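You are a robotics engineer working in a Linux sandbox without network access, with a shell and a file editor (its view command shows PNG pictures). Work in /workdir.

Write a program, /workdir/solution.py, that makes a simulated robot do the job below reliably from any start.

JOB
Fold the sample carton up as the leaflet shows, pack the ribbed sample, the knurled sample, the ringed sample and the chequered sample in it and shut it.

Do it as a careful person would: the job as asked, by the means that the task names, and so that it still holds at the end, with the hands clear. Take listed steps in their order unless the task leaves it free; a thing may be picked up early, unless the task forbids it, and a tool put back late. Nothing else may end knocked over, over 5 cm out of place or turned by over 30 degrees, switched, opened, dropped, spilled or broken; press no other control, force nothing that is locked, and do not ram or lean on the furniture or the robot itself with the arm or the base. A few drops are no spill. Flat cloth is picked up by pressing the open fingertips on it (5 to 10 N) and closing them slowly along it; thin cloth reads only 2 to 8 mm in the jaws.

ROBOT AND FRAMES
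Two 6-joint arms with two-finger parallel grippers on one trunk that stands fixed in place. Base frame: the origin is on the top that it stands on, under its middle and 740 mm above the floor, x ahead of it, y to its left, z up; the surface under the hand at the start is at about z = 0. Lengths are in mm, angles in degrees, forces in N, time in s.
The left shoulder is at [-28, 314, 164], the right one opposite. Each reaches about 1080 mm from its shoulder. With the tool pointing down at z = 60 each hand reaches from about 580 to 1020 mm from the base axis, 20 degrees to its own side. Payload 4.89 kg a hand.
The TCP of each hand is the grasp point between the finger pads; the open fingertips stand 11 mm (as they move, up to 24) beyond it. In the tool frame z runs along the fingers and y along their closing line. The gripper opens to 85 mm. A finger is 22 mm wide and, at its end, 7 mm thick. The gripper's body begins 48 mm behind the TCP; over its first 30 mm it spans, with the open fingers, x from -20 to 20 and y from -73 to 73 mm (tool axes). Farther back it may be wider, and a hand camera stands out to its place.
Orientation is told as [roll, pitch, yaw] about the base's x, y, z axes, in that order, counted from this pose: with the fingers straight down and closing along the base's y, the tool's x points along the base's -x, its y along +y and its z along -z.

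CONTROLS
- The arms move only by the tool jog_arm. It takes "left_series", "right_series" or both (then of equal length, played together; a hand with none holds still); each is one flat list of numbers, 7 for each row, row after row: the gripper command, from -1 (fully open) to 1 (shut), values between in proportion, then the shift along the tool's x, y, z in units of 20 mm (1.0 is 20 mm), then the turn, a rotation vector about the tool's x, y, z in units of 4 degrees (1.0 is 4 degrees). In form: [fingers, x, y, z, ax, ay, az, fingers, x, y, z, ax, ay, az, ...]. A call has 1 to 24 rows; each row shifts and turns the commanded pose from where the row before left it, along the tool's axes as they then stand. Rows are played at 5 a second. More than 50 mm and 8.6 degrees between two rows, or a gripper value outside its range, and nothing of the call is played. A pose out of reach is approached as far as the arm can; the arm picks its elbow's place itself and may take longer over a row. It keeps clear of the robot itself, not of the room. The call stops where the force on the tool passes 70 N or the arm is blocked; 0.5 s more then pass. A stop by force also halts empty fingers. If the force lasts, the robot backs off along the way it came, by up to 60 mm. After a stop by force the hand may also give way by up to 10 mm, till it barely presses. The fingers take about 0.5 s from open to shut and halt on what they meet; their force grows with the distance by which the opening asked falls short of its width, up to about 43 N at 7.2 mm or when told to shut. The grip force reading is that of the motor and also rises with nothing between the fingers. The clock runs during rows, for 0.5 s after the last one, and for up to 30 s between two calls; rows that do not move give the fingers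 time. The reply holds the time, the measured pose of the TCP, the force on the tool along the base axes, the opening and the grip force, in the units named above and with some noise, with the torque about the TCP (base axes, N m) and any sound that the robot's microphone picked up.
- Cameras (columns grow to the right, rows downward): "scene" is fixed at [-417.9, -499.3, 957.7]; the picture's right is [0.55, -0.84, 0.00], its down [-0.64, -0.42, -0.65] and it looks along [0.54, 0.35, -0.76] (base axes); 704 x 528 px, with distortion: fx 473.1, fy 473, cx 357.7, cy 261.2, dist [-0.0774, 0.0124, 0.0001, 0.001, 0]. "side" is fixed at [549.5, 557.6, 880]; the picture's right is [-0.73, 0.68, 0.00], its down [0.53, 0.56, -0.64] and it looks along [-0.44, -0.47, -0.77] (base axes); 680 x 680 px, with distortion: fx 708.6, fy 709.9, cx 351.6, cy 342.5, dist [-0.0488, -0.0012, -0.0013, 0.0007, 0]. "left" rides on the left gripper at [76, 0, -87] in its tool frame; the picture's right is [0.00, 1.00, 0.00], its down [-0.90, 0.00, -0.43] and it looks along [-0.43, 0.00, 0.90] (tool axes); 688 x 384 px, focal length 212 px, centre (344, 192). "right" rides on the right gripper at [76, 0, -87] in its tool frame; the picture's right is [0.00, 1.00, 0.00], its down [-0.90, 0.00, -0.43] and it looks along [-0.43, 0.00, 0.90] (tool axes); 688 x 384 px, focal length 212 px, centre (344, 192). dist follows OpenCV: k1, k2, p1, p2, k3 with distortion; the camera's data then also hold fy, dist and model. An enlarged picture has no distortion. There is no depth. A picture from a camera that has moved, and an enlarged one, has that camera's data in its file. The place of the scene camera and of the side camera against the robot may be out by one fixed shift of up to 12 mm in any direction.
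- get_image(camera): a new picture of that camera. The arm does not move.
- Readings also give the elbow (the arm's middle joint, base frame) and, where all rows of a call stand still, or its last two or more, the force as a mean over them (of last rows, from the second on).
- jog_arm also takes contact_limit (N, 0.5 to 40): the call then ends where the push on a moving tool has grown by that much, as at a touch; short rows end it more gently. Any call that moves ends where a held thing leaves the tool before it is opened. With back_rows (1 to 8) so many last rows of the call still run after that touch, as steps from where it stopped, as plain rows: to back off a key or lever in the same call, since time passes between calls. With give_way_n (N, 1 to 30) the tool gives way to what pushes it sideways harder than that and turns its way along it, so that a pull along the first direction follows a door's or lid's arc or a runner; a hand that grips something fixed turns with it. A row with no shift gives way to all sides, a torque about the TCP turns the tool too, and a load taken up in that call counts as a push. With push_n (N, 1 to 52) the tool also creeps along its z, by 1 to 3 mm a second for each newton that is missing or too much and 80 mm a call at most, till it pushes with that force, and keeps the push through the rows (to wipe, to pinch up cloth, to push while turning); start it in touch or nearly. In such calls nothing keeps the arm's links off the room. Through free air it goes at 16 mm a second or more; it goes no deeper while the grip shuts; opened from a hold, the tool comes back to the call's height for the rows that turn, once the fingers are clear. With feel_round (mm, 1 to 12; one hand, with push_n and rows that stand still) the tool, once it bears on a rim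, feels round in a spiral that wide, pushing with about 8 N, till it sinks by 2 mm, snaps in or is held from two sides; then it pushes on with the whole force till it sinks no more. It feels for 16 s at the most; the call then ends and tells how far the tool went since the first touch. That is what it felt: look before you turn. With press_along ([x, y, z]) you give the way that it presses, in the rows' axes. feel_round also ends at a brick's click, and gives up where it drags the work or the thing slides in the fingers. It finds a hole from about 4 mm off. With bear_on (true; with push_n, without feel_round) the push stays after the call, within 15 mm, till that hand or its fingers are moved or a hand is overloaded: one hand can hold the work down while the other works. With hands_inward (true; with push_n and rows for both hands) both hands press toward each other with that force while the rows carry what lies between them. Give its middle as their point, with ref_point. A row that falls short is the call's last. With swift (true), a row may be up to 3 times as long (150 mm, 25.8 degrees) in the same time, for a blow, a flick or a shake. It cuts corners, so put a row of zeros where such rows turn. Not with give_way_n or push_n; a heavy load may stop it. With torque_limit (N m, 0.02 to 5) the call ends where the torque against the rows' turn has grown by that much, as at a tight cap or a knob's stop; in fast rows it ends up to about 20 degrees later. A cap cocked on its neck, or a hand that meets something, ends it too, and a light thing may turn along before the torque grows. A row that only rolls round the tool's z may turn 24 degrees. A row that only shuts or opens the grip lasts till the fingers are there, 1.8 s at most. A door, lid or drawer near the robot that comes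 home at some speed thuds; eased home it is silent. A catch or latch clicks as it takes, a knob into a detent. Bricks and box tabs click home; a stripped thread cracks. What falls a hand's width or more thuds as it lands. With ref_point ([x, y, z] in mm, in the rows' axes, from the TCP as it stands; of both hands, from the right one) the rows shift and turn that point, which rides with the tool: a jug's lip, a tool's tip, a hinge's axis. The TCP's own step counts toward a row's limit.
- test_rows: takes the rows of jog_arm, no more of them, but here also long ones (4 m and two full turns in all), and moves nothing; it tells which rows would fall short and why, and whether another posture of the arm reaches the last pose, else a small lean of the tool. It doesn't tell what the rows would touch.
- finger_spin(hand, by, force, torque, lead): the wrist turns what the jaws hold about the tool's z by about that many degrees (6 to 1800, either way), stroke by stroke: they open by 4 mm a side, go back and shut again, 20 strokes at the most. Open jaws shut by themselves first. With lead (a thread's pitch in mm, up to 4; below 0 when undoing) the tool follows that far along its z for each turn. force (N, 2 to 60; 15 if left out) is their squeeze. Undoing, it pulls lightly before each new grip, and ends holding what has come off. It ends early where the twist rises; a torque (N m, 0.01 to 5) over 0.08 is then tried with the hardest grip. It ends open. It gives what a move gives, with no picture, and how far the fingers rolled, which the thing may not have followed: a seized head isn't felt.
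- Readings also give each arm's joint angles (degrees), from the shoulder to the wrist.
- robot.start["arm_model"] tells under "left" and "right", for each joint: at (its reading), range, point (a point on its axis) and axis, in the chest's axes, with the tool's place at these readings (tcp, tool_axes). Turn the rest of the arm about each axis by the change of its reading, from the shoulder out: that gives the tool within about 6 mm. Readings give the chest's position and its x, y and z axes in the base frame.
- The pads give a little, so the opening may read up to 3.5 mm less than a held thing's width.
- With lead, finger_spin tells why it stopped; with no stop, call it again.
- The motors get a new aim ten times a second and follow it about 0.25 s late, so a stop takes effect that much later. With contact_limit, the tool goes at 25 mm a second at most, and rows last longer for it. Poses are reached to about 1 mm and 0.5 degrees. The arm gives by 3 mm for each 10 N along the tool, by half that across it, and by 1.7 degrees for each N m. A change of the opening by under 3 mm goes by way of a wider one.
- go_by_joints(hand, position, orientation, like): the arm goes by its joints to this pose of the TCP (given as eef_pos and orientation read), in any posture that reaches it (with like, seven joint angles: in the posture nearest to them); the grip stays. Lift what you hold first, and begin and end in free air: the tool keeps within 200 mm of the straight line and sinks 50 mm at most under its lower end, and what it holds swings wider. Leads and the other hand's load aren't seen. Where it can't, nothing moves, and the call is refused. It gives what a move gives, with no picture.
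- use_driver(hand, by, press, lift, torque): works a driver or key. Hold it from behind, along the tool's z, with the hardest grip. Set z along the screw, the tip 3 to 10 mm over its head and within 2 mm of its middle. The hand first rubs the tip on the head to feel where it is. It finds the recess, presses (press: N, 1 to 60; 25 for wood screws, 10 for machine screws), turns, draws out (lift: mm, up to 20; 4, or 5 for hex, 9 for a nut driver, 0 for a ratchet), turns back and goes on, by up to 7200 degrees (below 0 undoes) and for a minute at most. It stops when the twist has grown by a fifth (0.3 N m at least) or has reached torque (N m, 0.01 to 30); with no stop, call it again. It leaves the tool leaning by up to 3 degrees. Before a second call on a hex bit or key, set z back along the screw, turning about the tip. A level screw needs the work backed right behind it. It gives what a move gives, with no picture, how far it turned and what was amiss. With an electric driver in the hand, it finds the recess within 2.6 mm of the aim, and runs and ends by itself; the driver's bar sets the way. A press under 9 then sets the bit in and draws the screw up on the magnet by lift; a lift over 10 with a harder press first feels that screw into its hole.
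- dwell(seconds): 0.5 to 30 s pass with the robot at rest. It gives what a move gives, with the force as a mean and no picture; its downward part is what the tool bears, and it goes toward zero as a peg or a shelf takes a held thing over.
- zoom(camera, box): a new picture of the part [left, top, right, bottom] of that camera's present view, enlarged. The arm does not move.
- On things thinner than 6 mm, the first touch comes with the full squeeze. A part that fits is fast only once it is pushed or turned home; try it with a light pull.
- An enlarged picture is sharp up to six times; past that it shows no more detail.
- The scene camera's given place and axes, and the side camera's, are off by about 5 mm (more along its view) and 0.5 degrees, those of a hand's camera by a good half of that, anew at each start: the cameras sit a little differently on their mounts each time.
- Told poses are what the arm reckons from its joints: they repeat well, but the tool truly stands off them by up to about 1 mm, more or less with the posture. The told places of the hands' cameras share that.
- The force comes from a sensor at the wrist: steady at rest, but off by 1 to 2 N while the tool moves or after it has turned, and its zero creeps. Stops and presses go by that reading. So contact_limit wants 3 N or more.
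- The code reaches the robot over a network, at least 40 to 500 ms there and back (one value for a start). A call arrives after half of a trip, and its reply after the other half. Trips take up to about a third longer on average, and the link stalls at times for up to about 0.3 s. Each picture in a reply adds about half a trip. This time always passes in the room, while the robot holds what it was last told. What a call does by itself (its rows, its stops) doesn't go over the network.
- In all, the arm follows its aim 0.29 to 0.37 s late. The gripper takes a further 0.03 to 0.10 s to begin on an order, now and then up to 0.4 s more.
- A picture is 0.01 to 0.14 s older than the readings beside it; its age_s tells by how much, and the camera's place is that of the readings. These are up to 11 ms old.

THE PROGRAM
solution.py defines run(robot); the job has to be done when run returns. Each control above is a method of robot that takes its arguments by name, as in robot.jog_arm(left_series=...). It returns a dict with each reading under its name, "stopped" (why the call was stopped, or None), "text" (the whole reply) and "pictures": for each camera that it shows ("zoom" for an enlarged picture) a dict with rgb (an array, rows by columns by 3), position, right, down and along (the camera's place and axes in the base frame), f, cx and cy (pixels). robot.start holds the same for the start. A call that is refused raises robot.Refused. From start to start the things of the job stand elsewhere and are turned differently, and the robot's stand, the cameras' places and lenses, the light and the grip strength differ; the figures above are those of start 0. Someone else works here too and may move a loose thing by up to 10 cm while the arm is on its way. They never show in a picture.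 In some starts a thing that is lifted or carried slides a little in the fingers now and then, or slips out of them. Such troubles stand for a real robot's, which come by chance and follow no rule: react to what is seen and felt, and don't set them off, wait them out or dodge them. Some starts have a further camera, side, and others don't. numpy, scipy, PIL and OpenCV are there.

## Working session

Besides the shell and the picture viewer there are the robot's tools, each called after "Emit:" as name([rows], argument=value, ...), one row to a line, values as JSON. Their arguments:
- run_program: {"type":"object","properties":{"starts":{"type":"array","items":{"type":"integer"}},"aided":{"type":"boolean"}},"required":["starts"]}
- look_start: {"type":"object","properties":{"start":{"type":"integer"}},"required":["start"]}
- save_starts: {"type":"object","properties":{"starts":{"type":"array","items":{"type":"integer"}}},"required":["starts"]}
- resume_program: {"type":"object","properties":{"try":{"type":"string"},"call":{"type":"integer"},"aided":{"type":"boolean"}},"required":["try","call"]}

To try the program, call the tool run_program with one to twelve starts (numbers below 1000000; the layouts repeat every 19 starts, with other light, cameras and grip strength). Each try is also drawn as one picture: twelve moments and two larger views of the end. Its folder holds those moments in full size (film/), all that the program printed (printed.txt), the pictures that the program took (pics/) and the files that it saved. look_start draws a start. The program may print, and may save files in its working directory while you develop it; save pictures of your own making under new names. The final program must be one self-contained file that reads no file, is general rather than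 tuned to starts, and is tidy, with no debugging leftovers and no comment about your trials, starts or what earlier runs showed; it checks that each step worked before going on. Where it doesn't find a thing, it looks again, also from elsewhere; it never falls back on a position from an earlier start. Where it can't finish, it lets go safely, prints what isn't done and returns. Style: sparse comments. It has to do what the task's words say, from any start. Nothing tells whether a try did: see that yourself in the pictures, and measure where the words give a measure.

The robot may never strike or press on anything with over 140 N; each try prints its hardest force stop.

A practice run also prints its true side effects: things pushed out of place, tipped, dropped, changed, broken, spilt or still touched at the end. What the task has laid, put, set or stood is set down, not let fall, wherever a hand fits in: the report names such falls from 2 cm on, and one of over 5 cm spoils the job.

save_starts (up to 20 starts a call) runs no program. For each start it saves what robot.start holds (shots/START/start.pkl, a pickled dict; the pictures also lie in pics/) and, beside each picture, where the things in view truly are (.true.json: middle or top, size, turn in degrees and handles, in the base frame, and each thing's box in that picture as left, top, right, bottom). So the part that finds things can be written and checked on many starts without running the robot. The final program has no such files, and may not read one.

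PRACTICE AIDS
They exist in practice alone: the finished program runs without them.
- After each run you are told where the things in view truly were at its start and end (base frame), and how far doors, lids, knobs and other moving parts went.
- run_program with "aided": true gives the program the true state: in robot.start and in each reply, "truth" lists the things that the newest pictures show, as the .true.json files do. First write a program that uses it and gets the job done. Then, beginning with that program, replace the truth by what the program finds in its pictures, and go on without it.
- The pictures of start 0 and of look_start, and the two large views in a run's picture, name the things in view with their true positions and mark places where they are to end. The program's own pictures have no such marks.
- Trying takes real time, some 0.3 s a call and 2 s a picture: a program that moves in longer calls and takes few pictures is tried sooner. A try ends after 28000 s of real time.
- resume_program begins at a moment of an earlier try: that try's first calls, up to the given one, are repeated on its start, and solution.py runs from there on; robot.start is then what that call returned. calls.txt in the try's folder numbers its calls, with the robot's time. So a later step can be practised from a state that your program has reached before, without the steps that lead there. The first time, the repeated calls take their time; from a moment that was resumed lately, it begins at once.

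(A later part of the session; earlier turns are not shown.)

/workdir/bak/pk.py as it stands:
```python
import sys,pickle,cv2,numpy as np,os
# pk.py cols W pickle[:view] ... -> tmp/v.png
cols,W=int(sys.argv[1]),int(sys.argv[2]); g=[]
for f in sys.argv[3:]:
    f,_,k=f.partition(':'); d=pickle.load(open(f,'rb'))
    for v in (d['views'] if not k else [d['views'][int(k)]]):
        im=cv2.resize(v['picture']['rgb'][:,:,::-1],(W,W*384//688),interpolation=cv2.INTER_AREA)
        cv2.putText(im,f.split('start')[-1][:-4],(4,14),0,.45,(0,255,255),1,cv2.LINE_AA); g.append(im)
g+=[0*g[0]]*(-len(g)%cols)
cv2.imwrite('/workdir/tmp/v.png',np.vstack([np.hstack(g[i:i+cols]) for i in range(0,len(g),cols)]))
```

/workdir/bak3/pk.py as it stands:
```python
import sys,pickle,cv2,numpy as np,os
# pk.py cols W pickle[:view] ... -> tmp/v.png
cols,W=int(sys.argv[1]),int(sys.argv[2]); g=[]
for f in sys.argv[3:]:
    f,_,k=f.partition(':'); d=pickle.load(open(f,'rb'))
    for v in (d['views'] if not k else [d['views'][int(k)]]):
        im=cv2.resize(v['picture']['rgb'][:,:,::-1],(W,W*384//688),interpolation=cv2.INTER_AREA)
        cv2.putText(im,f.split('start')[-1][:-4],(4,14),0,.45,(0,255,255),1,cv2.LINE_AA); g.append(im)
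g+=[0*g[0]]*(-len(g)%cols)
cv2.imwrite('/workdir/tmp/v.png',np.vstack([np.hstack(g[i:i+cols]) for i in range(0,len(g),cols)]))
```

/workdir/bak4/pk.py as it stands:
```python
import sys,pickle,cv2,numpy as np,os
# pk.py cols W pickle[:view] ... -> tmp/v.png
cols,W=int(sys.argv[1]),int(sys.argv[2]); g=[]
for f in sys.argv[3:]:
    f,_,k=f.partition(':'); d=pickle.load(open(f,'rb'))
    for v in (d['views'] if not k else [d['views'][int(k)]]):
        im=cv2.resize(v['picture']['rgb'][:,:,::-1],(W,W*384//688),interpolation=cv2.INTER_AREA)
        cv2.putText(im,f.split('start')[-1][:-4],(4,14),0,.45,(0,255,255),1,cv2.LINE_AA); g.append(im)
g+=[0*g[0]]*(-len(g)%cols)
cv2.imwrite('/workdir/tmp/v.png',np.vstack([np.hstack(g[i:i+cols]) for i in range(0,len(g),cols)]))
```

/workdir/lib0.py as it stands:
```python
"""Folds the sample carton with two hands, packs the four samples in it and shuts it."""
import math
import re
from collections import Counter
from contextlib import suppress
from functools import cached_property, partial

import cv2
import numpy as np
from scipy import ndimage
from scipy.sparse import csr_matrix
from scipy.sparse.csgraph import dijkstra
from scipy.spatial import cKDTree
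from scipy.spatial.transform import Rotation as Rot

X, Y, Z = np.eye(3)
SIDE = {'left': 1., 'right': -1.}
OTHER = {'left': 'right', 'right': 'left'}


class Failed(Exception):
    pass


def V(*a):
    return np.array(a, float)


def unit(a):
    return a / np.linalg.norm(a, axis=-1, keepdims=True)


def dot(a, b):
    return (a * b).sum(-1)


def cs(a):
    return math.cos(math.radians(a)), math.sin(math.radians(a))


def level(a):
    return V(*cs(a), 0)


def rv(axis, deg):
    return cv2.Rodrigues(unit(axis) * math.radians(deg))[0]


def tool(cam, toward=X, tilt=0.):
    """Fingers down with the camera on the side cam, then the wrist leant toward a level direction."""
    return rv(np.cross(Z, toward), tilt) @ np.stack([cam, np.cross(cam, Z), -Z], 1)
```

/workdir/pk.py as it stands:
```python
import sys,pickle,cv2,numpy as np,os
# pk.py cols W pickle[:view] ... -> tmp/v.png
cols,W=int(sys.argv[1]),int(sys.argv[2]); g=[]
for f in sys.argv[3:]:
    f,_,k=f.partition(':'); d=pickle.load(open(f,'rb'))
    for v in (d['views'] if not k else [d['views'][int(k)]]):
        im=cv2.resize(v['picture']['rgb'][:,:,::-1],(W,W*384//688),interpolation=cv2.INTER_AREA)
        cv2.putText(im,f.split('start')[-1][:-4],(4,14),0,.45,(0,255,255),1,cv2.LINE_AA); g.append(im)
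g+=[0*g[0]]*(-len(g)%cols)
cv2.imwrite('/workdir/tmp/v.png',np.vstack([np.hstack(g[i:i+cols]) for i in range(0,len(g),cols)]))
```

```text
truly, at the end (base frame, mm): sample carton middle [126.0, 116.0, 2.0], turned -149.0 degrees; ribbed sample middle [162.0, 139.0, 12.0], turned -149.0 degrees; sample carton inside top [127.0, 114.0, 3.0], turned -149.0 degrees; knurled sample middle [162.0, 80.0, 12.0], turned 30.0 degrees; ringed sample middle [96.0, 87.0, 12.0], turned -149.0 degrees; chequered sample middle [94.0, 147.0, 12.0], turned -148.0 degrees; sample carton left side middle [196.0, 158.0, 27.0], turned to 89.8 degrees (shut 90.0, open 0.0); sample carton left lid wing middle [194.0, 152.0, 30.0], turned to 90.8 degrees (shut 90.0, open 0.0); sample carton left front ear middle [128.0, 214.0, 27.0], turned to 89.6 degrees (shut 90.0, open 0.0); sample carton leaflet middle [390.0, 105.0, 133.0], turned -97.0 degrees; sample carton wall top middle [83.0, 188.0, 52.0], turned to 91.4 degrees (shut 90.0, open 0.0); sample carton lid middle [130.0, 110.0, 50.0], turned to 94.1 degrees (shut 90.0, open 0.0); sample carton lid flap middle [88.0, 180.0, 27.0], turned to 85.6 degrees (shut 90.0, open 0.0); sample carton inner wall middle [85.0, 184.0, 27.0], turned to 87.8 degrees (shut 90.0, open 0.0); sample carton front wall middle [82.0, 190.0, 27.0], turned to 89.4 degrees (shut 90.0, open 0.0); sample carton left back ear middle [215.0, 72.0, 27.0], turned to 89.5 degrees (shut 90.0, open 0.0)
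truly, parts that move: sample carton left back ear turns from 90 (shut) to 0 (open) degrees: 0 at the start, -27.9 to 155.2 on the way, 89.5 at the end; sample carton left lid wing turns from 90 (shut) to 0 (open) degrees: -0 at the start, -0 to 155.5 on the way, 90.8 at the end; sample carton left side turns from 90 (shut) to 0 (open) degrees: -0 at the start, -0 to 146.7 on the way, 89.8 at the end; sample carton left front ear turns from 90 (shut) to 0 (open) degrees: 0 at the start, -27.9 to 149.6 on the way, 89.6 at the end; sample carton back wall turns from 90 (shut) to 0 (open) degrees: -0 at the start, -0.8 to 90.5 on the way, 87.6 at the end; sample carton front wall turns from 90 (shut) to 0 (open) degrees: 0 at the start, 0 to 90.5 on the way, 89.4 at the end; sample carton wall top turns from 90 (shut) to 0 (open) degrees: 0 at the start, 0 to 93.8 on the way, 91.4 at the end; sample carton right side turns from 90 (shut) to 0 (open) degrees: -0 at the start, -0 to 146.8 on the way, 89.8 at the end

start 90: the program ran to its end; ended at 1259 s after 494 calls; force stops 0; side effects: none; picture: runs/064_start90/film.png
truly, at the start (base frame, mm): sample carton middle [15.0, 216.0, 2.0], turned 173.0 degrees; ribbed sample middle [41.0, -248.0, 16.0], turned -79.0 degrees; sample carton inside top [15.0, 214.0, 3.0], turned 173.0 degrees; knurled sample middle [116.0, -237.0, 16.0], turned -84.0 degrees; ringed sample middle [191.0, -226.0, 16.0], turned -80.0 degrees; chequered sample middle [266.0, -215.0, 16.0], turned -83.0 degrees; sample carton leaflet middle [437.0, 119.0, 133.0], turned -100.0 degrees; sample board middle [151.0, -232.0, 4.0], turned -82.0 degrees; sample carton left lid wing middle [86.0, -16.0, 2.0], turned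 to 0.0 degrees (shut 90.0, open 0.0); sample carton left back ear middle [109.0, 93.0, 2.0], turned to 0.0 degrees (shut 90.0, open 0.0); sample carton left side middle [122.0, 203.0, 2.0], turned to -0.0 degrees (shut 90.0, open 0.0)
truly, at the end (base frame, mm): sample carton middle [207.0, 101.0, 2.0], turned -171.0 degrees; ribbed sample middle [249.0, 110.0, 12.0], turned -171.0 degrees; sample carton inside top [208.0, 99.0, 3.0], turned -171.0 degrees; knurled sample middle [172.0, 85.0, 12.0], turned -170.0 degrees; ringed sample middle [227.0, 51.0, 12.0], turned -171.0 degrees; chequered sample middle [190.0, 143.0, 12.0], turned 99.0 degrees; sample carton leaflet middle [437.0, 119.0, 133.0], turned -100.0 degrees; sample carton left side middle [288.0, 114.0, 27.0], turned to 89.9 degrees (shut 90.0, open 0.0); sample carton left lid wing middle [284.0, 109.0, 30.0], turned to 90.6 degrees (shut 90.0, open 0.0); sample carton left front ear middle [246.0, 192.0, 27.0], turned to 89.6 degrees (shut 90.0, open 0.0); sample carton wall top middle [194.0, 184.0, 53.0], turned to 89.4 degrees (shut 90.0, open 0.0); sample carton lid middle [209.0, 94.0, 49.0], turned to 94.5 degrees (shut 90.0, open 0.0); sample carton inner wall middle [195.0, 180.0, 27.0], turned to 89.8 degrees (shut 90.0, open 0.0); sample carton lid flap middle [195.0, 175.0, 25.0], turned to 85.3 degrees (shut 90.0, open 0.0); sample carton front wall middle [193.0, 187.0, 27.0], turned to 89.4 degrees (shut 90.0, open 0.0); sample carton left back ear middle [273.0, 27.0, 27.0], turned to 89.5 degrees (shut 90.0, open 0.0)
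truly, parts that move: sample carton left lid wing turns from 90 (shut) to 0 (open) degrees: 0 at the start, 0 to 157 on the way, 90.6 at the end; sample carton left back ear turns from 90 (shut) to 0 (open) degrees: 0 at the start, -27.9 to 155.7 on the way, 89.5 at the end; sample carton left side turns from 90 (shut) to 0 (open) degrees: -0 at the start, -0 to 146.7 on the way, 89.9 at the end; sample carton left front ear turns from 90 (shut) to 0 (open) degrees: -0 at the start, -27.9 to 155.1 on the way, 89.6 at the end; sample carton back wall turns from 90 (shut) to 0 (open) degrees: -0 at the start, -1.7 to 90.5 on the way, 87.6 at the end; sample carton lid turns from 90 (shut) to 0 (open) degrees: -0 at the start, -0.6 to 94.5 on the way, 94.5 at the end; sample carton right back ear turns from 90 (shut) to 0 (open) degrees: 0 at the start, -28.9 to 155.8 on the way, 89.5 at the end; sample carton right side turns from 90 (shut) to 0 (open) degrees: -0 at the start, -0 to 147.1 on the way, 89.2 at the end
```

```bash
cd /workdir; for d in runs/064_start*; do echo "${d#*start}: $(grep -h ' flush ' $d/log.txt | cut -d']' -f2- | tr -d "'" | tr -s ' ' | cut -c1-110 | tr '\n' '|')"; grep -hE "Trying again|Not done|SHORT|hover" $d/log.txt | cut -c1-110 | sed 's/^/      /'; done; python3 pk.py 4 330 runs/064_start*/d*_flush.pkl
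```

```text
79:  flush True [1639, 1600, 1497, 1343] eye [150. 7. 330.] [-0.5 1.2 0.1] [bw=88, lfe=90, lid=94, lf=86]|
      Trying again: the edge is not felt where it was seen
80:  flush True [1557, 1540, 1454, 1325] eye [151. 6. 338.] [ 0.4 -1.2 0.5] [bw=88, lfe=90, lid=93, lf=87]|
81:  flush True [1691, 1665, 1563, 1402] eye [152. 1. 328.] [ 0.7 0.7 -0. ] [bw=88, lfe=90, lid=93, lf=86]|
82:  flush True [2786, 2712, 2564, 2328] eye [200. -6. 264.] [-0.6 -1. -0.2] [lfe=90, lid=93, lf=87]|
         SHORT 270 the right arm fell short {'left': [35.1, -7.2, 143.1, 120.9, 91.7, -9.5], 'right': [79.2, 27.3, 1
      Trying again: the tabs do not click home
         SHORT 277 the right arm fell short {'left': [36.3, -14.8, 128.0, 98.7, 92.1, -8.2], 'right': [79.1, 27.3, 1
         SHORT 280 the left arm fell short {'left': [36.6, -15.0, 121.1, 91.1, 91.8, -8.0], 'right': [79.1, 22.0, 10
         SHORT 281 the left arm fell short {'left': [36.6, -14.9, 121.0, 91.0, 91.9, -7.9], 'right': [79.1, 22.0, 10
         SHORT 282 the right arm fell short {'left': [36.6, -14.9, 121.0, 91.0, 91.9, -7.9], 'right': [80.2, 17.9, 1
83:  flush True [2877, 2806, 2656, 2486] eye [197. -3. 258.] [-0.1 -0.9 0.3] [lfe=90, lid=94, lf=86]|
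84:  flush True [2798, 2778, 2691, 2524] eye [201. -1. 266.] [-1.8 1.2 -0.5] [lfe=90, lid=93, lf=87]|
85:  flush True [1547, 1517, 1425, 1292] eye [151. 18. 336.] [-0.7 -0.5 -0.2] [bw=88, lfe=90, lid=93, lf=87]|
      Trying again: the fold is out of reach
86:  flush True [1664, 1650, 1603, 1547] eye [201. 0. 334.] [-1. -0.9 0.5] [bw=88, lfe=90, lid=93, lf=86]|
87:  flush True [2969, 2893, 2734, 2554] eye [200. -3. 260.] [ 0. 1.9 -0.2] [lfe=90, lid=94, lf=86]|
88:  flush True [2896, 2832, 2582, 2174] eye [149. -0. 264.] [-0.8 0.9 -0.6] [bw=88, lfe=90, lid=94, lf=86]|
89:  flush True [2913, 2825, 2665, 2466] eye [199. 1. 263.] [ 0. -0.4 -0.2] [lfe=90, lid=94, lf=86]|
         SHORT 196 the right arm fell short {'left': [114.7, -4.6, 155.1, 141.7, 119.9, -162.8], 'right': [73.4, 36.
      Trying again: the right arm fell short
         SHORT 198 the right arm fell short {'left': [114.7, -4.6, 155.1, 141.7, 119.9, -162.8], 'right': [73.3, 36.
         SHORT 199 the right arm fell short {'left': [114.7, -4.6, 155.1, 141.7, 119.9, -162.8], 'right': [73.3, 36.
         SHORT 477 the left arm fell short {'left': [-36.6, -21.3, 109.7, 88.1, 89.5, -36.3], 'right': [71.6, 17.4, 
90:  flush True [2322, 2245, 2087, 1846] eye [201. 2. 263.] [ 1.1 -2.4 0.3] [lfe=90, lid=94, lf=85]|
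```

View /workdir/tmp/v.png

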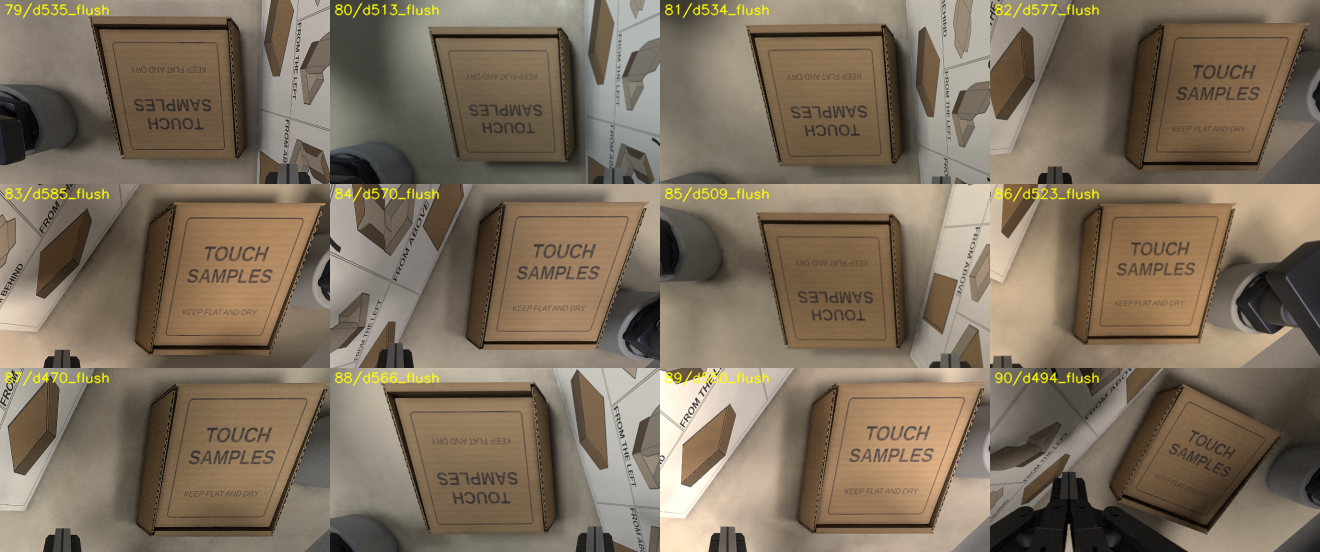

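```bash
cd /workdir && wc -l lib0.py kin.py core.py model.py ops.py act.py plan.py see.py job.py && cat job.py
```

```text
   53 lib0.py
  121 kin.py
  139 core.py
  100 model.py
  190 ops.py
  176 act.py
  241 plan.py
  289 see.py
  471 job.py
 1780 total


class Eyes(Planner):
    """Keeps up with where things are."""

    def __init__(self, robot):
        super().__init__(robot)
        self.cameras = {h: Camera() for h in SIDE}
        self.creases = []
        self.latched = self.sure = self.alarmed = self.handled = False

    def picture(self, h, points=None):
        """A picture from a hand, enlarged round the points if any are given."""
        balls = np.vstack([self.read(k).arm(k).all[0] for k in SIDE] + [MAST])
        if points is None:
            return View(self.cameras[h], self.robot.get_image(camera=h)['pictures'][h], balls)
        whole, at = self.robot.start['pictures'][h], self.read(h)
        p = (points - at.tcp[0] - at.R[0] @ EYE) @ at.R[0] @ LENS.T
        size = V(*whole['rgb'].shape[1::-1])
        p = np.clip(p[:, :2] / np.maximum(p[:, 2:], 1) * whole['f'] + (whole['cx'], whole['cy']), 0, size)
        half = size / 2 * min(1, ((np.ptp(p, axis=0) + 44) / size).max())
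        middle = np.clip((p.min(0) + p.max(0)) / 2, half, size - half)
        box = np.rint(np.r_[middle - half, middle + half]).astype(int).tolist()
        return View(self.cameras[h], self.robot.zoom(camera=h, box=box)['pictures']['zoom'], balls)

    def viewpoints(self, points, hands=SIDE, turns=(0, 180), aside=0 * Z):
        """Poses from which a hand sees most of the points, the best first."""
        middle, found = (points.min(0) + points.max(0)) / 2 * (1, 1, 0) + aside, []
        shifts = [V(x, y, z) for z in (0, 70, 140) for x, y in ((0, 0), (50, 0), (-50, 0), (0, 70), (0, -70), (100, 0), (100, -110))]
        options = [(d, turn + off, np.linalg.norm(d) / 5 + abs(off) / 2) for d in shifts for turn in turns for off in (0, 22, -22, 45, -45)]
        poses = joined(view_pose(middle + Z * 330 + d, self.place[2] + turn) for d, turn, _ in options)
        for h in hands:
            A, room = poses.arm(h), self.room(h, poses, PARK[OTHER[h]], self.place)
            travel = abs(A.q - self.at[h].arm(h).q).max(1)
            for i in np.flatnonzero(room > 14):
                eye = poses.tcp[i] + poses.R[i] @ EYE
                p = (points - eye) @ poses.R[i] @ LENS.T
                seen = (abs(p[:, :2]) < p[:, 2:] * (1.5, .85)).all(1) & ~behind_balls(eye, points, np.vstack([A.all[i], MAST]))
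                found.append((options[i][2] + travel[i] / 10 - min(room[i], 35) / 2 - 300 * seen.mean(), h, poses[i]))
        return [f[1:] for f in sorted(found, key=lambda f: f[0])]

    def go_look(self, points, **options):
        """Takes a hand to the best viewpoint that it can get to; tells which hand."""
        found = self.viewpoints(points, **options)
        for h, goal in found[:12:3] + found[12::1 + len(found) // 9]:
            try:
                self.arrange({h: goal, OTHER[h]: PARK[OTHER[h]]})
                return h
            except Failed:
                self.retreat()
        raise Failed('no hand gets to a place to look from')

    def overview(self, shift):
        views = []
        for x, high in ((420, 600), (150, 520)):
            with suppress(Failed):
                self.arrange({h: view_pose(V(x, 230 * s - 30, high) + shift, 180) for h, s in SIDE.items()})
            views += [self.picture(h) for h in SIDE]
        return views

    def survey(self):
        """Finds the things from high up, and learns the cameras' errors from the flat blank."""
        self.blocks, views = [UNEXPLORED], []
        self.must({h: at.shifted(Z * max(0, 345 - at.tip[0, 2])) for h, at in self.at.items()})
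        for shift in OVERVIEWS:
            views += self.overview(shift)
            for camera in self.cameras.values():
                camera.table = np.median(np.vstack([v.colours(TABLE) for v in views if v.camera is camera]), 0)
            if self.place is None and self.find_leaflet(views):
                self.place = hunt(views, 'card', BLANK_RIM, V(210, 50, 0), (240, 400), 180, 16, 2)
                if self.place is not None:
                    self.calibrate()
                    self.find_leaflet(views)
            if self.place is not None and self.take_stock(views):
                return self.look()
        raise Failed('the blank, the leaflet and the four samples are not all to be seen')

    def find_leaflet(self, views):
        leaflet = hunt(views, 'paper', LEAFLET_RIM, V(400, 0, -90), (200, 400), 90, 20, 3)
        if leaflet is not None:
            self.blocks[0] = *leaflet, 210, 96.5, 270, 146
        return leaflet is not None

    def take_stock(self, views):
        coloured = [hunt(views, name, sample_rim(7), V(250, -100, 0), (300, 500), 45, 12, 3) for name in SAMPLES[:3]]
        coloured = [at for at in coloured if at is not None]
        board = hunt(views, 'board', BOARD_RIM, np.median(coloured, 0), (130, 130), 90, 9, 3) if coloured else None
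        if board is None:
            return False
        self.blocks[1:] = [(*board, 158, 45, 25, 0)]
        return all([self.find_sample(views, name, board, 220) for name in SAMPLES])

    def calibrate(self):
        for _ in range(3):
            views = []
            for h, turns in ((h, turns) for h in SIDE for turns in ((0,), (90, 270), (180,))):
                rim = to_base(self.place, self.shape.rim)
                with suppress(Failed):
                    view = self.picture(self.go_look(rim, hands=[h], turns=turns), rim)
                    place, _ = fit_carton([view], self.place, self.shape, [], (24, 12, 6, 3))
                    if edges_found([view], place, self.shape, 5)[0] > .7 and abs(place - self.place).max() < 20:
                        views.append(view)
                    elif self.look() and abs(place - self.place).max() > 20:
                        views = []
            self.place, _ = fit_carton(views, self.place, self.shape, [], (20, 10, 6, 4, 3, 2, 2), [*self.cameras.values()])
            if all(edges_found([v], self.place, self.shape)[0] > .8 for v in views) and len({v.camera for v in views}) == 2:
                return
            self.look()

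    def moved_to(self, place):
        self.samples, self.place = self.samples_with(place), place

    def measure(self, view, place):
        """Fits the carton to a view from a guess of its place; tells the share of its edges that is found."""
        place, shape = read_carton(view, place, self.shape, self.creases, DOUBLE_WALL if self.latched else ())
        found, tried = edges_found([view], place, shape)
        return found * min(1, tried / 130), place, shape

    def look(self):
        """Looks down on the carton and measures its place and creases; seeks it if it is not where it was."""
        for attempt, aside in enumerate((0 * Z, 0 * Z, V(70, 60, 40), V(60, -90, 70), V(-40, 90, 110))):
            rim = to_base(self.place, self.shape.rim)
            h = self.go_look(rim, aside=aside)
            view = self.picture(h, rim)
            found, place, shape = self.measure(view, self.place)
            if found > .82 - .05 * attempt:
                self.sure = abs(place - self.place).max() < 3
                self.moved_to(place)
                self.shape = shape
                return view
            wide = [self.picture(h)] + (self.overview(OVERVIEWS[attempt - 1]) if attempt > 1 else [])
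            guess = hunt(wide, 'card', silhouette(wide[0], self.place, self.shape), self.place, (140, 140), 50, 12, 3)
            if guess is not None:
                better, place, shape = self.measure(wide[0], guess)
                if better > found:
                    self.moved_to(place)
                    self.shape = shape
        raise Failed('the carton cannot be made out')

    def lid_is_flush(self):
        """Looks at the lowered lid slantwise, since a gap does not show from above."""
        rim = to_base(self.place, self.shape.rim)
        for way in (X, -X, -Y):
            with suppress(Failed):
                view = self.picture(self.go_look(rim, turns=(0, 90, 180, 270), aside=self.ahead(way) * 200 - Z * 70), rim)
                fits = [fit_carton([view], self.place, self.shape.but({**SHUT, 'lid': a}), [], (18, 10, 5, 3)) for a in (93, 86, 79, 70)]
                place, self.shape = max(fits, key=lambda fit: Outline(view, *fit).score(inner=0))
                self.moved_to(place)
                return self.shape['lid'] > 90
        raise Failed('the lid cannot be seen from the side')

    def floor_at(self, at):
        if block_gap(V(*at[:2], 0, 0)[None], self.blocks[1]) < 0:
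            return 7
        uv = to_carton(self.place, V(*at[:2], 0))[:2] if self.place is not None else V(999, 999)
        under = (uv @ BOUNDS[:, :2] + BOUNDS[:, 2]).max(1) < 0
        return 3 * any(on and name not in self.shape.raised for name, on in zip(PANELS, under))

    def find_sample(self, views, name, near, span):
        """Notes where the sample stands, if the views show it within span of near."""
        at = hunt(views, name, sample_rim(self.floor_at(near)), near[:3], (span, span), 45, 8, 2)
        if at is not None:
            at = hunt(views, name, sample_rim(self.floor_at(at)), at, (10, 10), 8, 4, .5)
        if at is not None:
            self.samples[name] = V(*at, self.floor_at(at))
        return at is not None

    def seek_sample(self, name):
        """Looks for a sample that is not where it was: from above, then slantwise from all round."""
        last = self.samples[name]
        around = V(*last[:2], 10) + np.mgrid[-110:111:55, -110:111:55, 0:1].reshape(3, -1).T
        for aside in (0 * Z, *(level(a) * 190 for a in (-90, 0, -45, 90, -135, 45))):
            with suppress(Failed):
                views = [self.picture(self.go_look(around, turns=(0, 90, 180, 270), aside=aside))]
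                if self.find_sample(views, name, last, 170):
                    return self.find_board(views)
        for shift in OVERVIEWS:
            if self.find_sample(self.overview(shift), name, V(250, 0, 0), 480):
                return
        raise Failed('the %s sample is nowhere to be seen' % name)

    def find_board(self, views):
        board = hunt(views, 'board', BOARD_RIM, V(*self.blocks[1][:3]), (120, 120), 30, 9, 3)
        if board is not None and abs(np.cross(level(board[2]), board - self.blocks[1][:3])[2]) > 12:
            self.blocks[1] = (*board, *self.blocks[1][3:])


class Job(Eyes):
    def approach(self, goals):
        """Brings the hands over their goals, and down if the carton is still where it was seen."""
        self.arrange({**PARK, **{h: g.shifted(Z * 62) for h, g in goals.items()}})
        self.confirm(goals)
        self.lower(goals)

    def confirm(self, hands):
        # After an alarm that a fresh look did not bear out, the look counts.
        alarm = carton_moved([self.picture(h) for h in hands], self.place, self.shape)
        self.alarmed = alarm and not (self.alarmed and self.sure)
        if self.alarmed:
            raise Failed('the carton is not where it was')

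    def carry(self, way):
        """Slides the carton over the table: by a wall if one stands, else under a pressing finger."""
        way = self.straighten(way)
        h, grip, n = self.grip_for(way)
        if self.shape.raised:
            held = pose(grip.tip[0], grip.R[0], 7.5 if abs(grip.tip[0, 1] - 83) < 1 else 0)
            self.approach({h: grip.placed(self.place)})
            self.must({h: held[[0, 0, 0]].placed(self.place)})
            if not 1 < self.width(h) - held.w[0] < 6:
                raise Failed('the wall is not between the fingers')
        else:
            grip, held = grip.shifted(Z * 3), grip.shifted(-Z * 6)
            self.approach({h: grip.placed(self.place)})
            self.must({h: held[[0, 0]].placed(self.place)}, step=1.2)
        self.must({h: joined(held.placed(at) for at in [*way[:n], way[n - 1]])})
        self.moved_to(way[n - 1])
        self.must({h: (grip[[0, 0]] + grip.shifted(Z * 50)).placed(self.place)})

    def position(self, tasks, fit):
        """Moves the carton till one of the tasks can be done; tells how."""
        for moves in range(8):
            how, route = self.plan(tasks, fit, moves)
            if len(route) == 1:
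                return how
            self.carry(route)
            self.look()
        raise Failed('the carton cannot be brought into reach')

    def prepare(self, tasks):
        """Places the carton, holds it down and brings the other hand to the start of one of the tasks."""
        task, W, way, hold, _ = self.position(tasks, self.fit)
        self.tried[way['name'], W] += 1
        path, hold = way['path'].placed(self.place), hold.placed(self.place)
        self.approach({W: path[0], OTHER[W]: hold.shifted(Z * 2.5)})
        if not self.possible({W: path}):
            self.tried[way['name'], W] += 1
            raise Failed('the fold is out of reach')
        self.hold(OTHER[W], 40 if hold.tip[0, 2] < 30 else 20)
        return task, W, way

    def ahead(self, d):
        return rv(Z, self.place[2]) @ d

    def fold_panel(self, task, W, way):
        out, args = self.ahead(PANELS[task.name][2]), way['args']
        fold = fold_path(*args, way['top']).placed(self.place)
        if self.shape[task.name] < 25:
            d, over = self.bear(W, pry_path(*args).placed(self.place)[0], out, 17)
            self.must({W: pry_path(*args, over).placed(self.place).shifted(d)})
            fold = fold.shifted(d)
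        self.must({W: fold + fold[[-1, -1]]})
        # A crease that is held bent springs back less; the flap is to stay springy.
        self.dwell(.5 if task.name == 'flap' else 9)
        self.must({W: fold[[-3, -5, -7, -8, -9]] + fold[-9].shifted(out * 6 + Z * 50)})

    def fold_ear(self, task, W, way):
        self.must({W: way['path'][1:].placed(self.place)})

    def stand_front(self, task, W, way):
        u, R = way['args']
        args = V(u, 141.7, 1.5), Y, 3.8 + front_edge(u), R
        d, over = self.bear(W, pry_path(*args).placed(self.place)[0], self.ahead(Y), 16)
        stand = stand_path(u, R)
        self.must({W: (pry_path(*args, over, 45) + stand[0].shifted(Z * 3) + stand).placed(self.place).shifted(d)})

    def roll_front(self, task, W, way):
        """Rolls the front wall over the ears; the other hand then presses on its top till both tabs click home."""
        H, roll = OTHER[W], way['path'].placed(self.place)
        if self.shape['front'] < 75:
            self.clicks = 0
        self.must({W: roll[1:]})
        self.shape = self.shape.but(DOUBLE_WALL)
        self.release()
        presses, used = [task.then[k].placed(self.place) for k in self.follow(task, way, W, self.place)[1][:40]], []
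        for press in presses:
            if self.clicks < 2 and len(used) < 5 and all(abs(press.R - p.R).max() > .1 or abs(press.tip - p.tip).max() > 40 for p in used):
                used.append(press)
                with suppress(Failed):
                    self.arrange({H: press})
                    self.press_wall(W, press)
        self.grip(W, 34)
        self.must({W: self.at[W].shifted(-self.at[W].R[0, :, 2] * 60)})
        self.holder = H
        if self.clicks < 2:
            raise Failed('the tabs do not click home')
        self.latched = True

    def press_wall(self, W, press):
        H = OTHER[W]
        idle = self.force(H)[2]
        for w in (8.5, 14):
            self.grip(W, w)
            for dz in range(9, 34, 3):
                stop = self.play({H: press.shifted(-Z * dz)[[0, 0]]}, step=1.5)
                if stop or self.force(H)[2] - idle > (24 if self.clicks >= 2 else 40):
                    break
            self.play({H: press.shifted(-Z * 3)})
            self.grip(W, 8.5)
            if stop or self.clicks >= 2:
                return

    def raise_lid(self, task, W, way):
        path = way['path'].placed(self.place)
        self.must({W: path[[1, 1, 1]]}, step=20)
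        self.must({W: path[2:5]})
        if self.width(W) < 1:
            raise Failed('the wing is not between the fingers')
        self.must({W: path[5:26]})
        self.dwell(8)
        self.must({W: path[26:]})

    def shut_lid(self, task, W, way):
        """One hand brings the lid down, wings inside; the other lets go of the front wall and tucks the flap in."""
        H = OTHER[W]
        lid = lambda *angles: joined(lid_pose(*way['args'], a) for a in angles).placed(self.place)
        self.must({W: way['path'][1:].placed(self.place)})
        self.release()
        self.shape = task.shapes[-1]
        k = self.follow(task, way, W, self.place)[1][0]
        tuck = lambda angles: joined(tuck_pose(*task.then_args[k], a, f) for a, f in angles).placed(self.place)
        self.arrange({H: task.then[k][0].placed(self.place)})
        self.must({W: lid(58, 60, 62, 64, 66, 68, 68)})
        self.must({H: tuck([(68, 25)]).shifted(Z * 8) + tuck((68, f) for f in (25, 40, 50, 58, 66, 74, 74, 82, 90, 96, 102, 102))})
        down = 70, 72, 74, 76, 78, 79, 79
        self.must({W: lid(*down), H: tuck((a, 102) for a in down)})
        self.must({H: self.at[H].shifted(self.ahead(Y * 20 + Z * 6))}, step=7)
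        self.must({W: lid(82, 85, 88, 90, 92, 92)})
        at = self.at[W]
        self.must({W: at.shifted(self.ahead(-Y * 6)) + at.shifted(-at.R[0, :, 2] * 70)}, step=10)

    def recover(self, why):
        print('Trying again:', why)
        self.setbacks += 1
        self.retreat()

    def attempt(self, creases, make_task, act, after):
        """Works at the handiest of the creases and looks at what has come of it."""
        try:
            task, W, way = self.prepare([make_task(self.shape, name) for name in creases])
            act(task, W, way)
            self.release()
            self.shape, self.setbacks = self.shape.but(after(task.name)), 0
        except Failed as why:
            self.recover(why)
        self.look()

    def fold(self, least, creases, make_task, act, after):
        """Works at the creases till each is seen to stand at the least angle or more."""
        self.setbacks, self.creases = 0, [name for crease in creases for name in after(crease)]
        for left in range(4 + 2 * len(creases), -1, -1):
            todo = [name for name in creases if self.shape[name] < least]
            if not todo:
                return
            if left:
                self.attempt(todo, make_task, act, after)
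        raise Failed('the card does not stay folded')

    def double_wall(self):
        """A wall that stands though its tabs were not heard is pressed once more."""
        rolling = ['front'], roll_task, self.roll_front, lambda _: DOUBLE_WALL
        self.fold(82, *rolling)
        if not self.latched:
            self.attempt(*rolling)
            self.fold(82, *rolling)
        self.shape, self.latched = self.shape.but(DOUBLE_WALL), True

    def inside(self, name):
        """How far the sample in the carton keeps off where the wings and the flap come down; None if it is not in it."""
        x, y, yaw, _ = self.samples[name]
        u, v, _ = to_carton(self.place, to_base((x, y, yaw), sample_rim(0)[:, 0])).T
        if max(abs(u).max(), abs(v).max()) < 90:
            return min(72 - abs(u).max(), 73 - v.max())

    def holding(self, h):
        if not 40 < self.width(h) < 50:
            raise Failed('the sample is not between the fingers')

    def free_slots(self, name):
        others = [to_carton(self.place, V(*at[:2], 0)) for other, at in self.samples.items() if other != name]
        free = [all(abs(p - q)[:2].max() > 44 for q in others) for p, _ in SLOTS]
        # The fingers at a side slot reach over the next end slot, so the side slots are filled first.
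        slots = [slot for k, slot in enumerate(SLOTS) if free[k] and (k < 2 or not free[k - 2])]
        if not slots:
            raise Failed('there is no free place in the carton')
        return slots

    def pack_sample(self, name):
        task, h, i, j = self.position([Packing(name, self.samples[name][3], self.shape, self.free_slots(name))], self.fit_sample)
        self.tried[name, h, i] += 1
        seen, grip, put = self.samples[name], task.grips[i].opened(64), task.puts[j].placed(self.place).opened(36)
        self.arrange({**PARK, h: grip.placed(seen).shifted(Z * 62)})
        views = [self.picture(h)]
        if not self.find_sample(views, name, seen, 130):
            self.seek_sample(name)
        if abs(self.samples[name] - seen).max() > 12 or abs(self.samples[name] - seen)[3] > 0:
            self.find_board(views)
            raise Failed('the sample is not where it was')
        self.lower({h: grip.placed(self.samples[name])})
        self.grip(h, 36)
        self.holding(h)
        self.loaded, self.picked, self.handled = h, self.at[h], True
        self.must({h: self.at[h].shifted(Z * 20)}, step=10, carrying=True)
        self.arrange({h: put.shifted(Z * 75)})
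        self.holding(h)
        self.confirm([h])
        self.must({h: put.shifted(Z * 30)}, step=22, carrying=True)
        self.set_down()

    def pack(self):
        """Puts each sample into a slot; one that ends up in the lid's way is set again."""
        self.setbacks, self.creases = 0, []
        for _ in range(14):
            room = {name: self.inside(name) for name in SAMPLES}
            todo = [name for name in SAMPLES if room[name] is not None and room[name] < 0 and self.tried[name] < 2]
            todo += sorted((name for name in SAMPLES if room[name] is None), key=lambda name: self.tried[name])
            if not todo:
                return
            self.handled = False
            try:
                self.pack_sample(todo[0])
            except Failed as why:
                self.recover(why)
                self.tried[todo[0]] += 1
            view = self.look()
            for name in SAMPLES:
                if not self.find_sample([view], name, self.place, 64) and name == todo[0] and self.handled:
                    self.seek_sample(name)
        raise Failed('not all samples are in the carton')

    def shut(self):
        """Shuts the lid till it is seen to lie flush; one that has sunk too far back is first raised again."""
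        self.setbacks, self.creases = 0, ['back', 'lid', 'flap']
        for _ in range(6):
            if self.shape['back'] + self.shape['lid'] < 25 and self.tried['lift'] < 2:
                self.tried['lift'] += 1
                self.attempt(['back'], partial(lift_task, spots=WALL_SPOTS), self.raise_lid, lambda name: {name: 38})
                continue
            self.attempt(['lid'], shut_task, self.shut_lid, lambda _: SHUT)
            if self.shape['back'] + self.shape['lid'] > 155 and self.lid_is_flush():
                return
        raise Failed('the lid does not stay down')

    def steps(self):
        sides, wings = ([(name, s) for s in (1, -1)] for name in ('side', 'wing'))
        ears = [('ear', s, t) for s in (1, -1) for t in (1, -1)]
        side_up = lambda name: {name: 87, ('ear', name[1], 1): -13, ('ear', name[1], -1): -13}
        return {
            'find the carton and the samples': self.survey,
            'fold up the sides': lambda: self.fold(80, sides, side_task, self.fold_panel, side_up),
            'turn in the ears': lambda: self.fold(68, ears, ear_task, self.fold_ear, lambda name: {name: 83}),
            'raise the front wall': lambda: self.fold(10, ['front'], stand_task, self.stand_front, lambda _: {'front': 16, 'top': 7, 'inner': 7}),
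            'roll the front wall over': self.double_wall,
            'crease the flap': lambda: self.fold(42, ['flap'], flap_task, self.fold_panel, lambda name: {name: 53}),
            'crease the wings': lambda: self.fold(86, wings, wing_task, self.fold_panel, lambda name: {name: 93}),
            'raise the back wall': lambda: self.fold(27, ['back'], lift_task, self.raise_lid, lambda name: {name: 38, 'lid': self.shape['lid']}),
            'pack the samples': self.pack,
            'shut the lid': self.shut}


def run(robot):
    job = Job(robot)
    steps = job.steps()
    try:
        for title in list(steps):
            steps[title]()
            del steps[title]
    except Exception as why:
        print('Not done: %s. Reason: %s.' % ('; '.join(steps), why))
        with suppress(Failed, robot.Refused):
            job.retreat()
```

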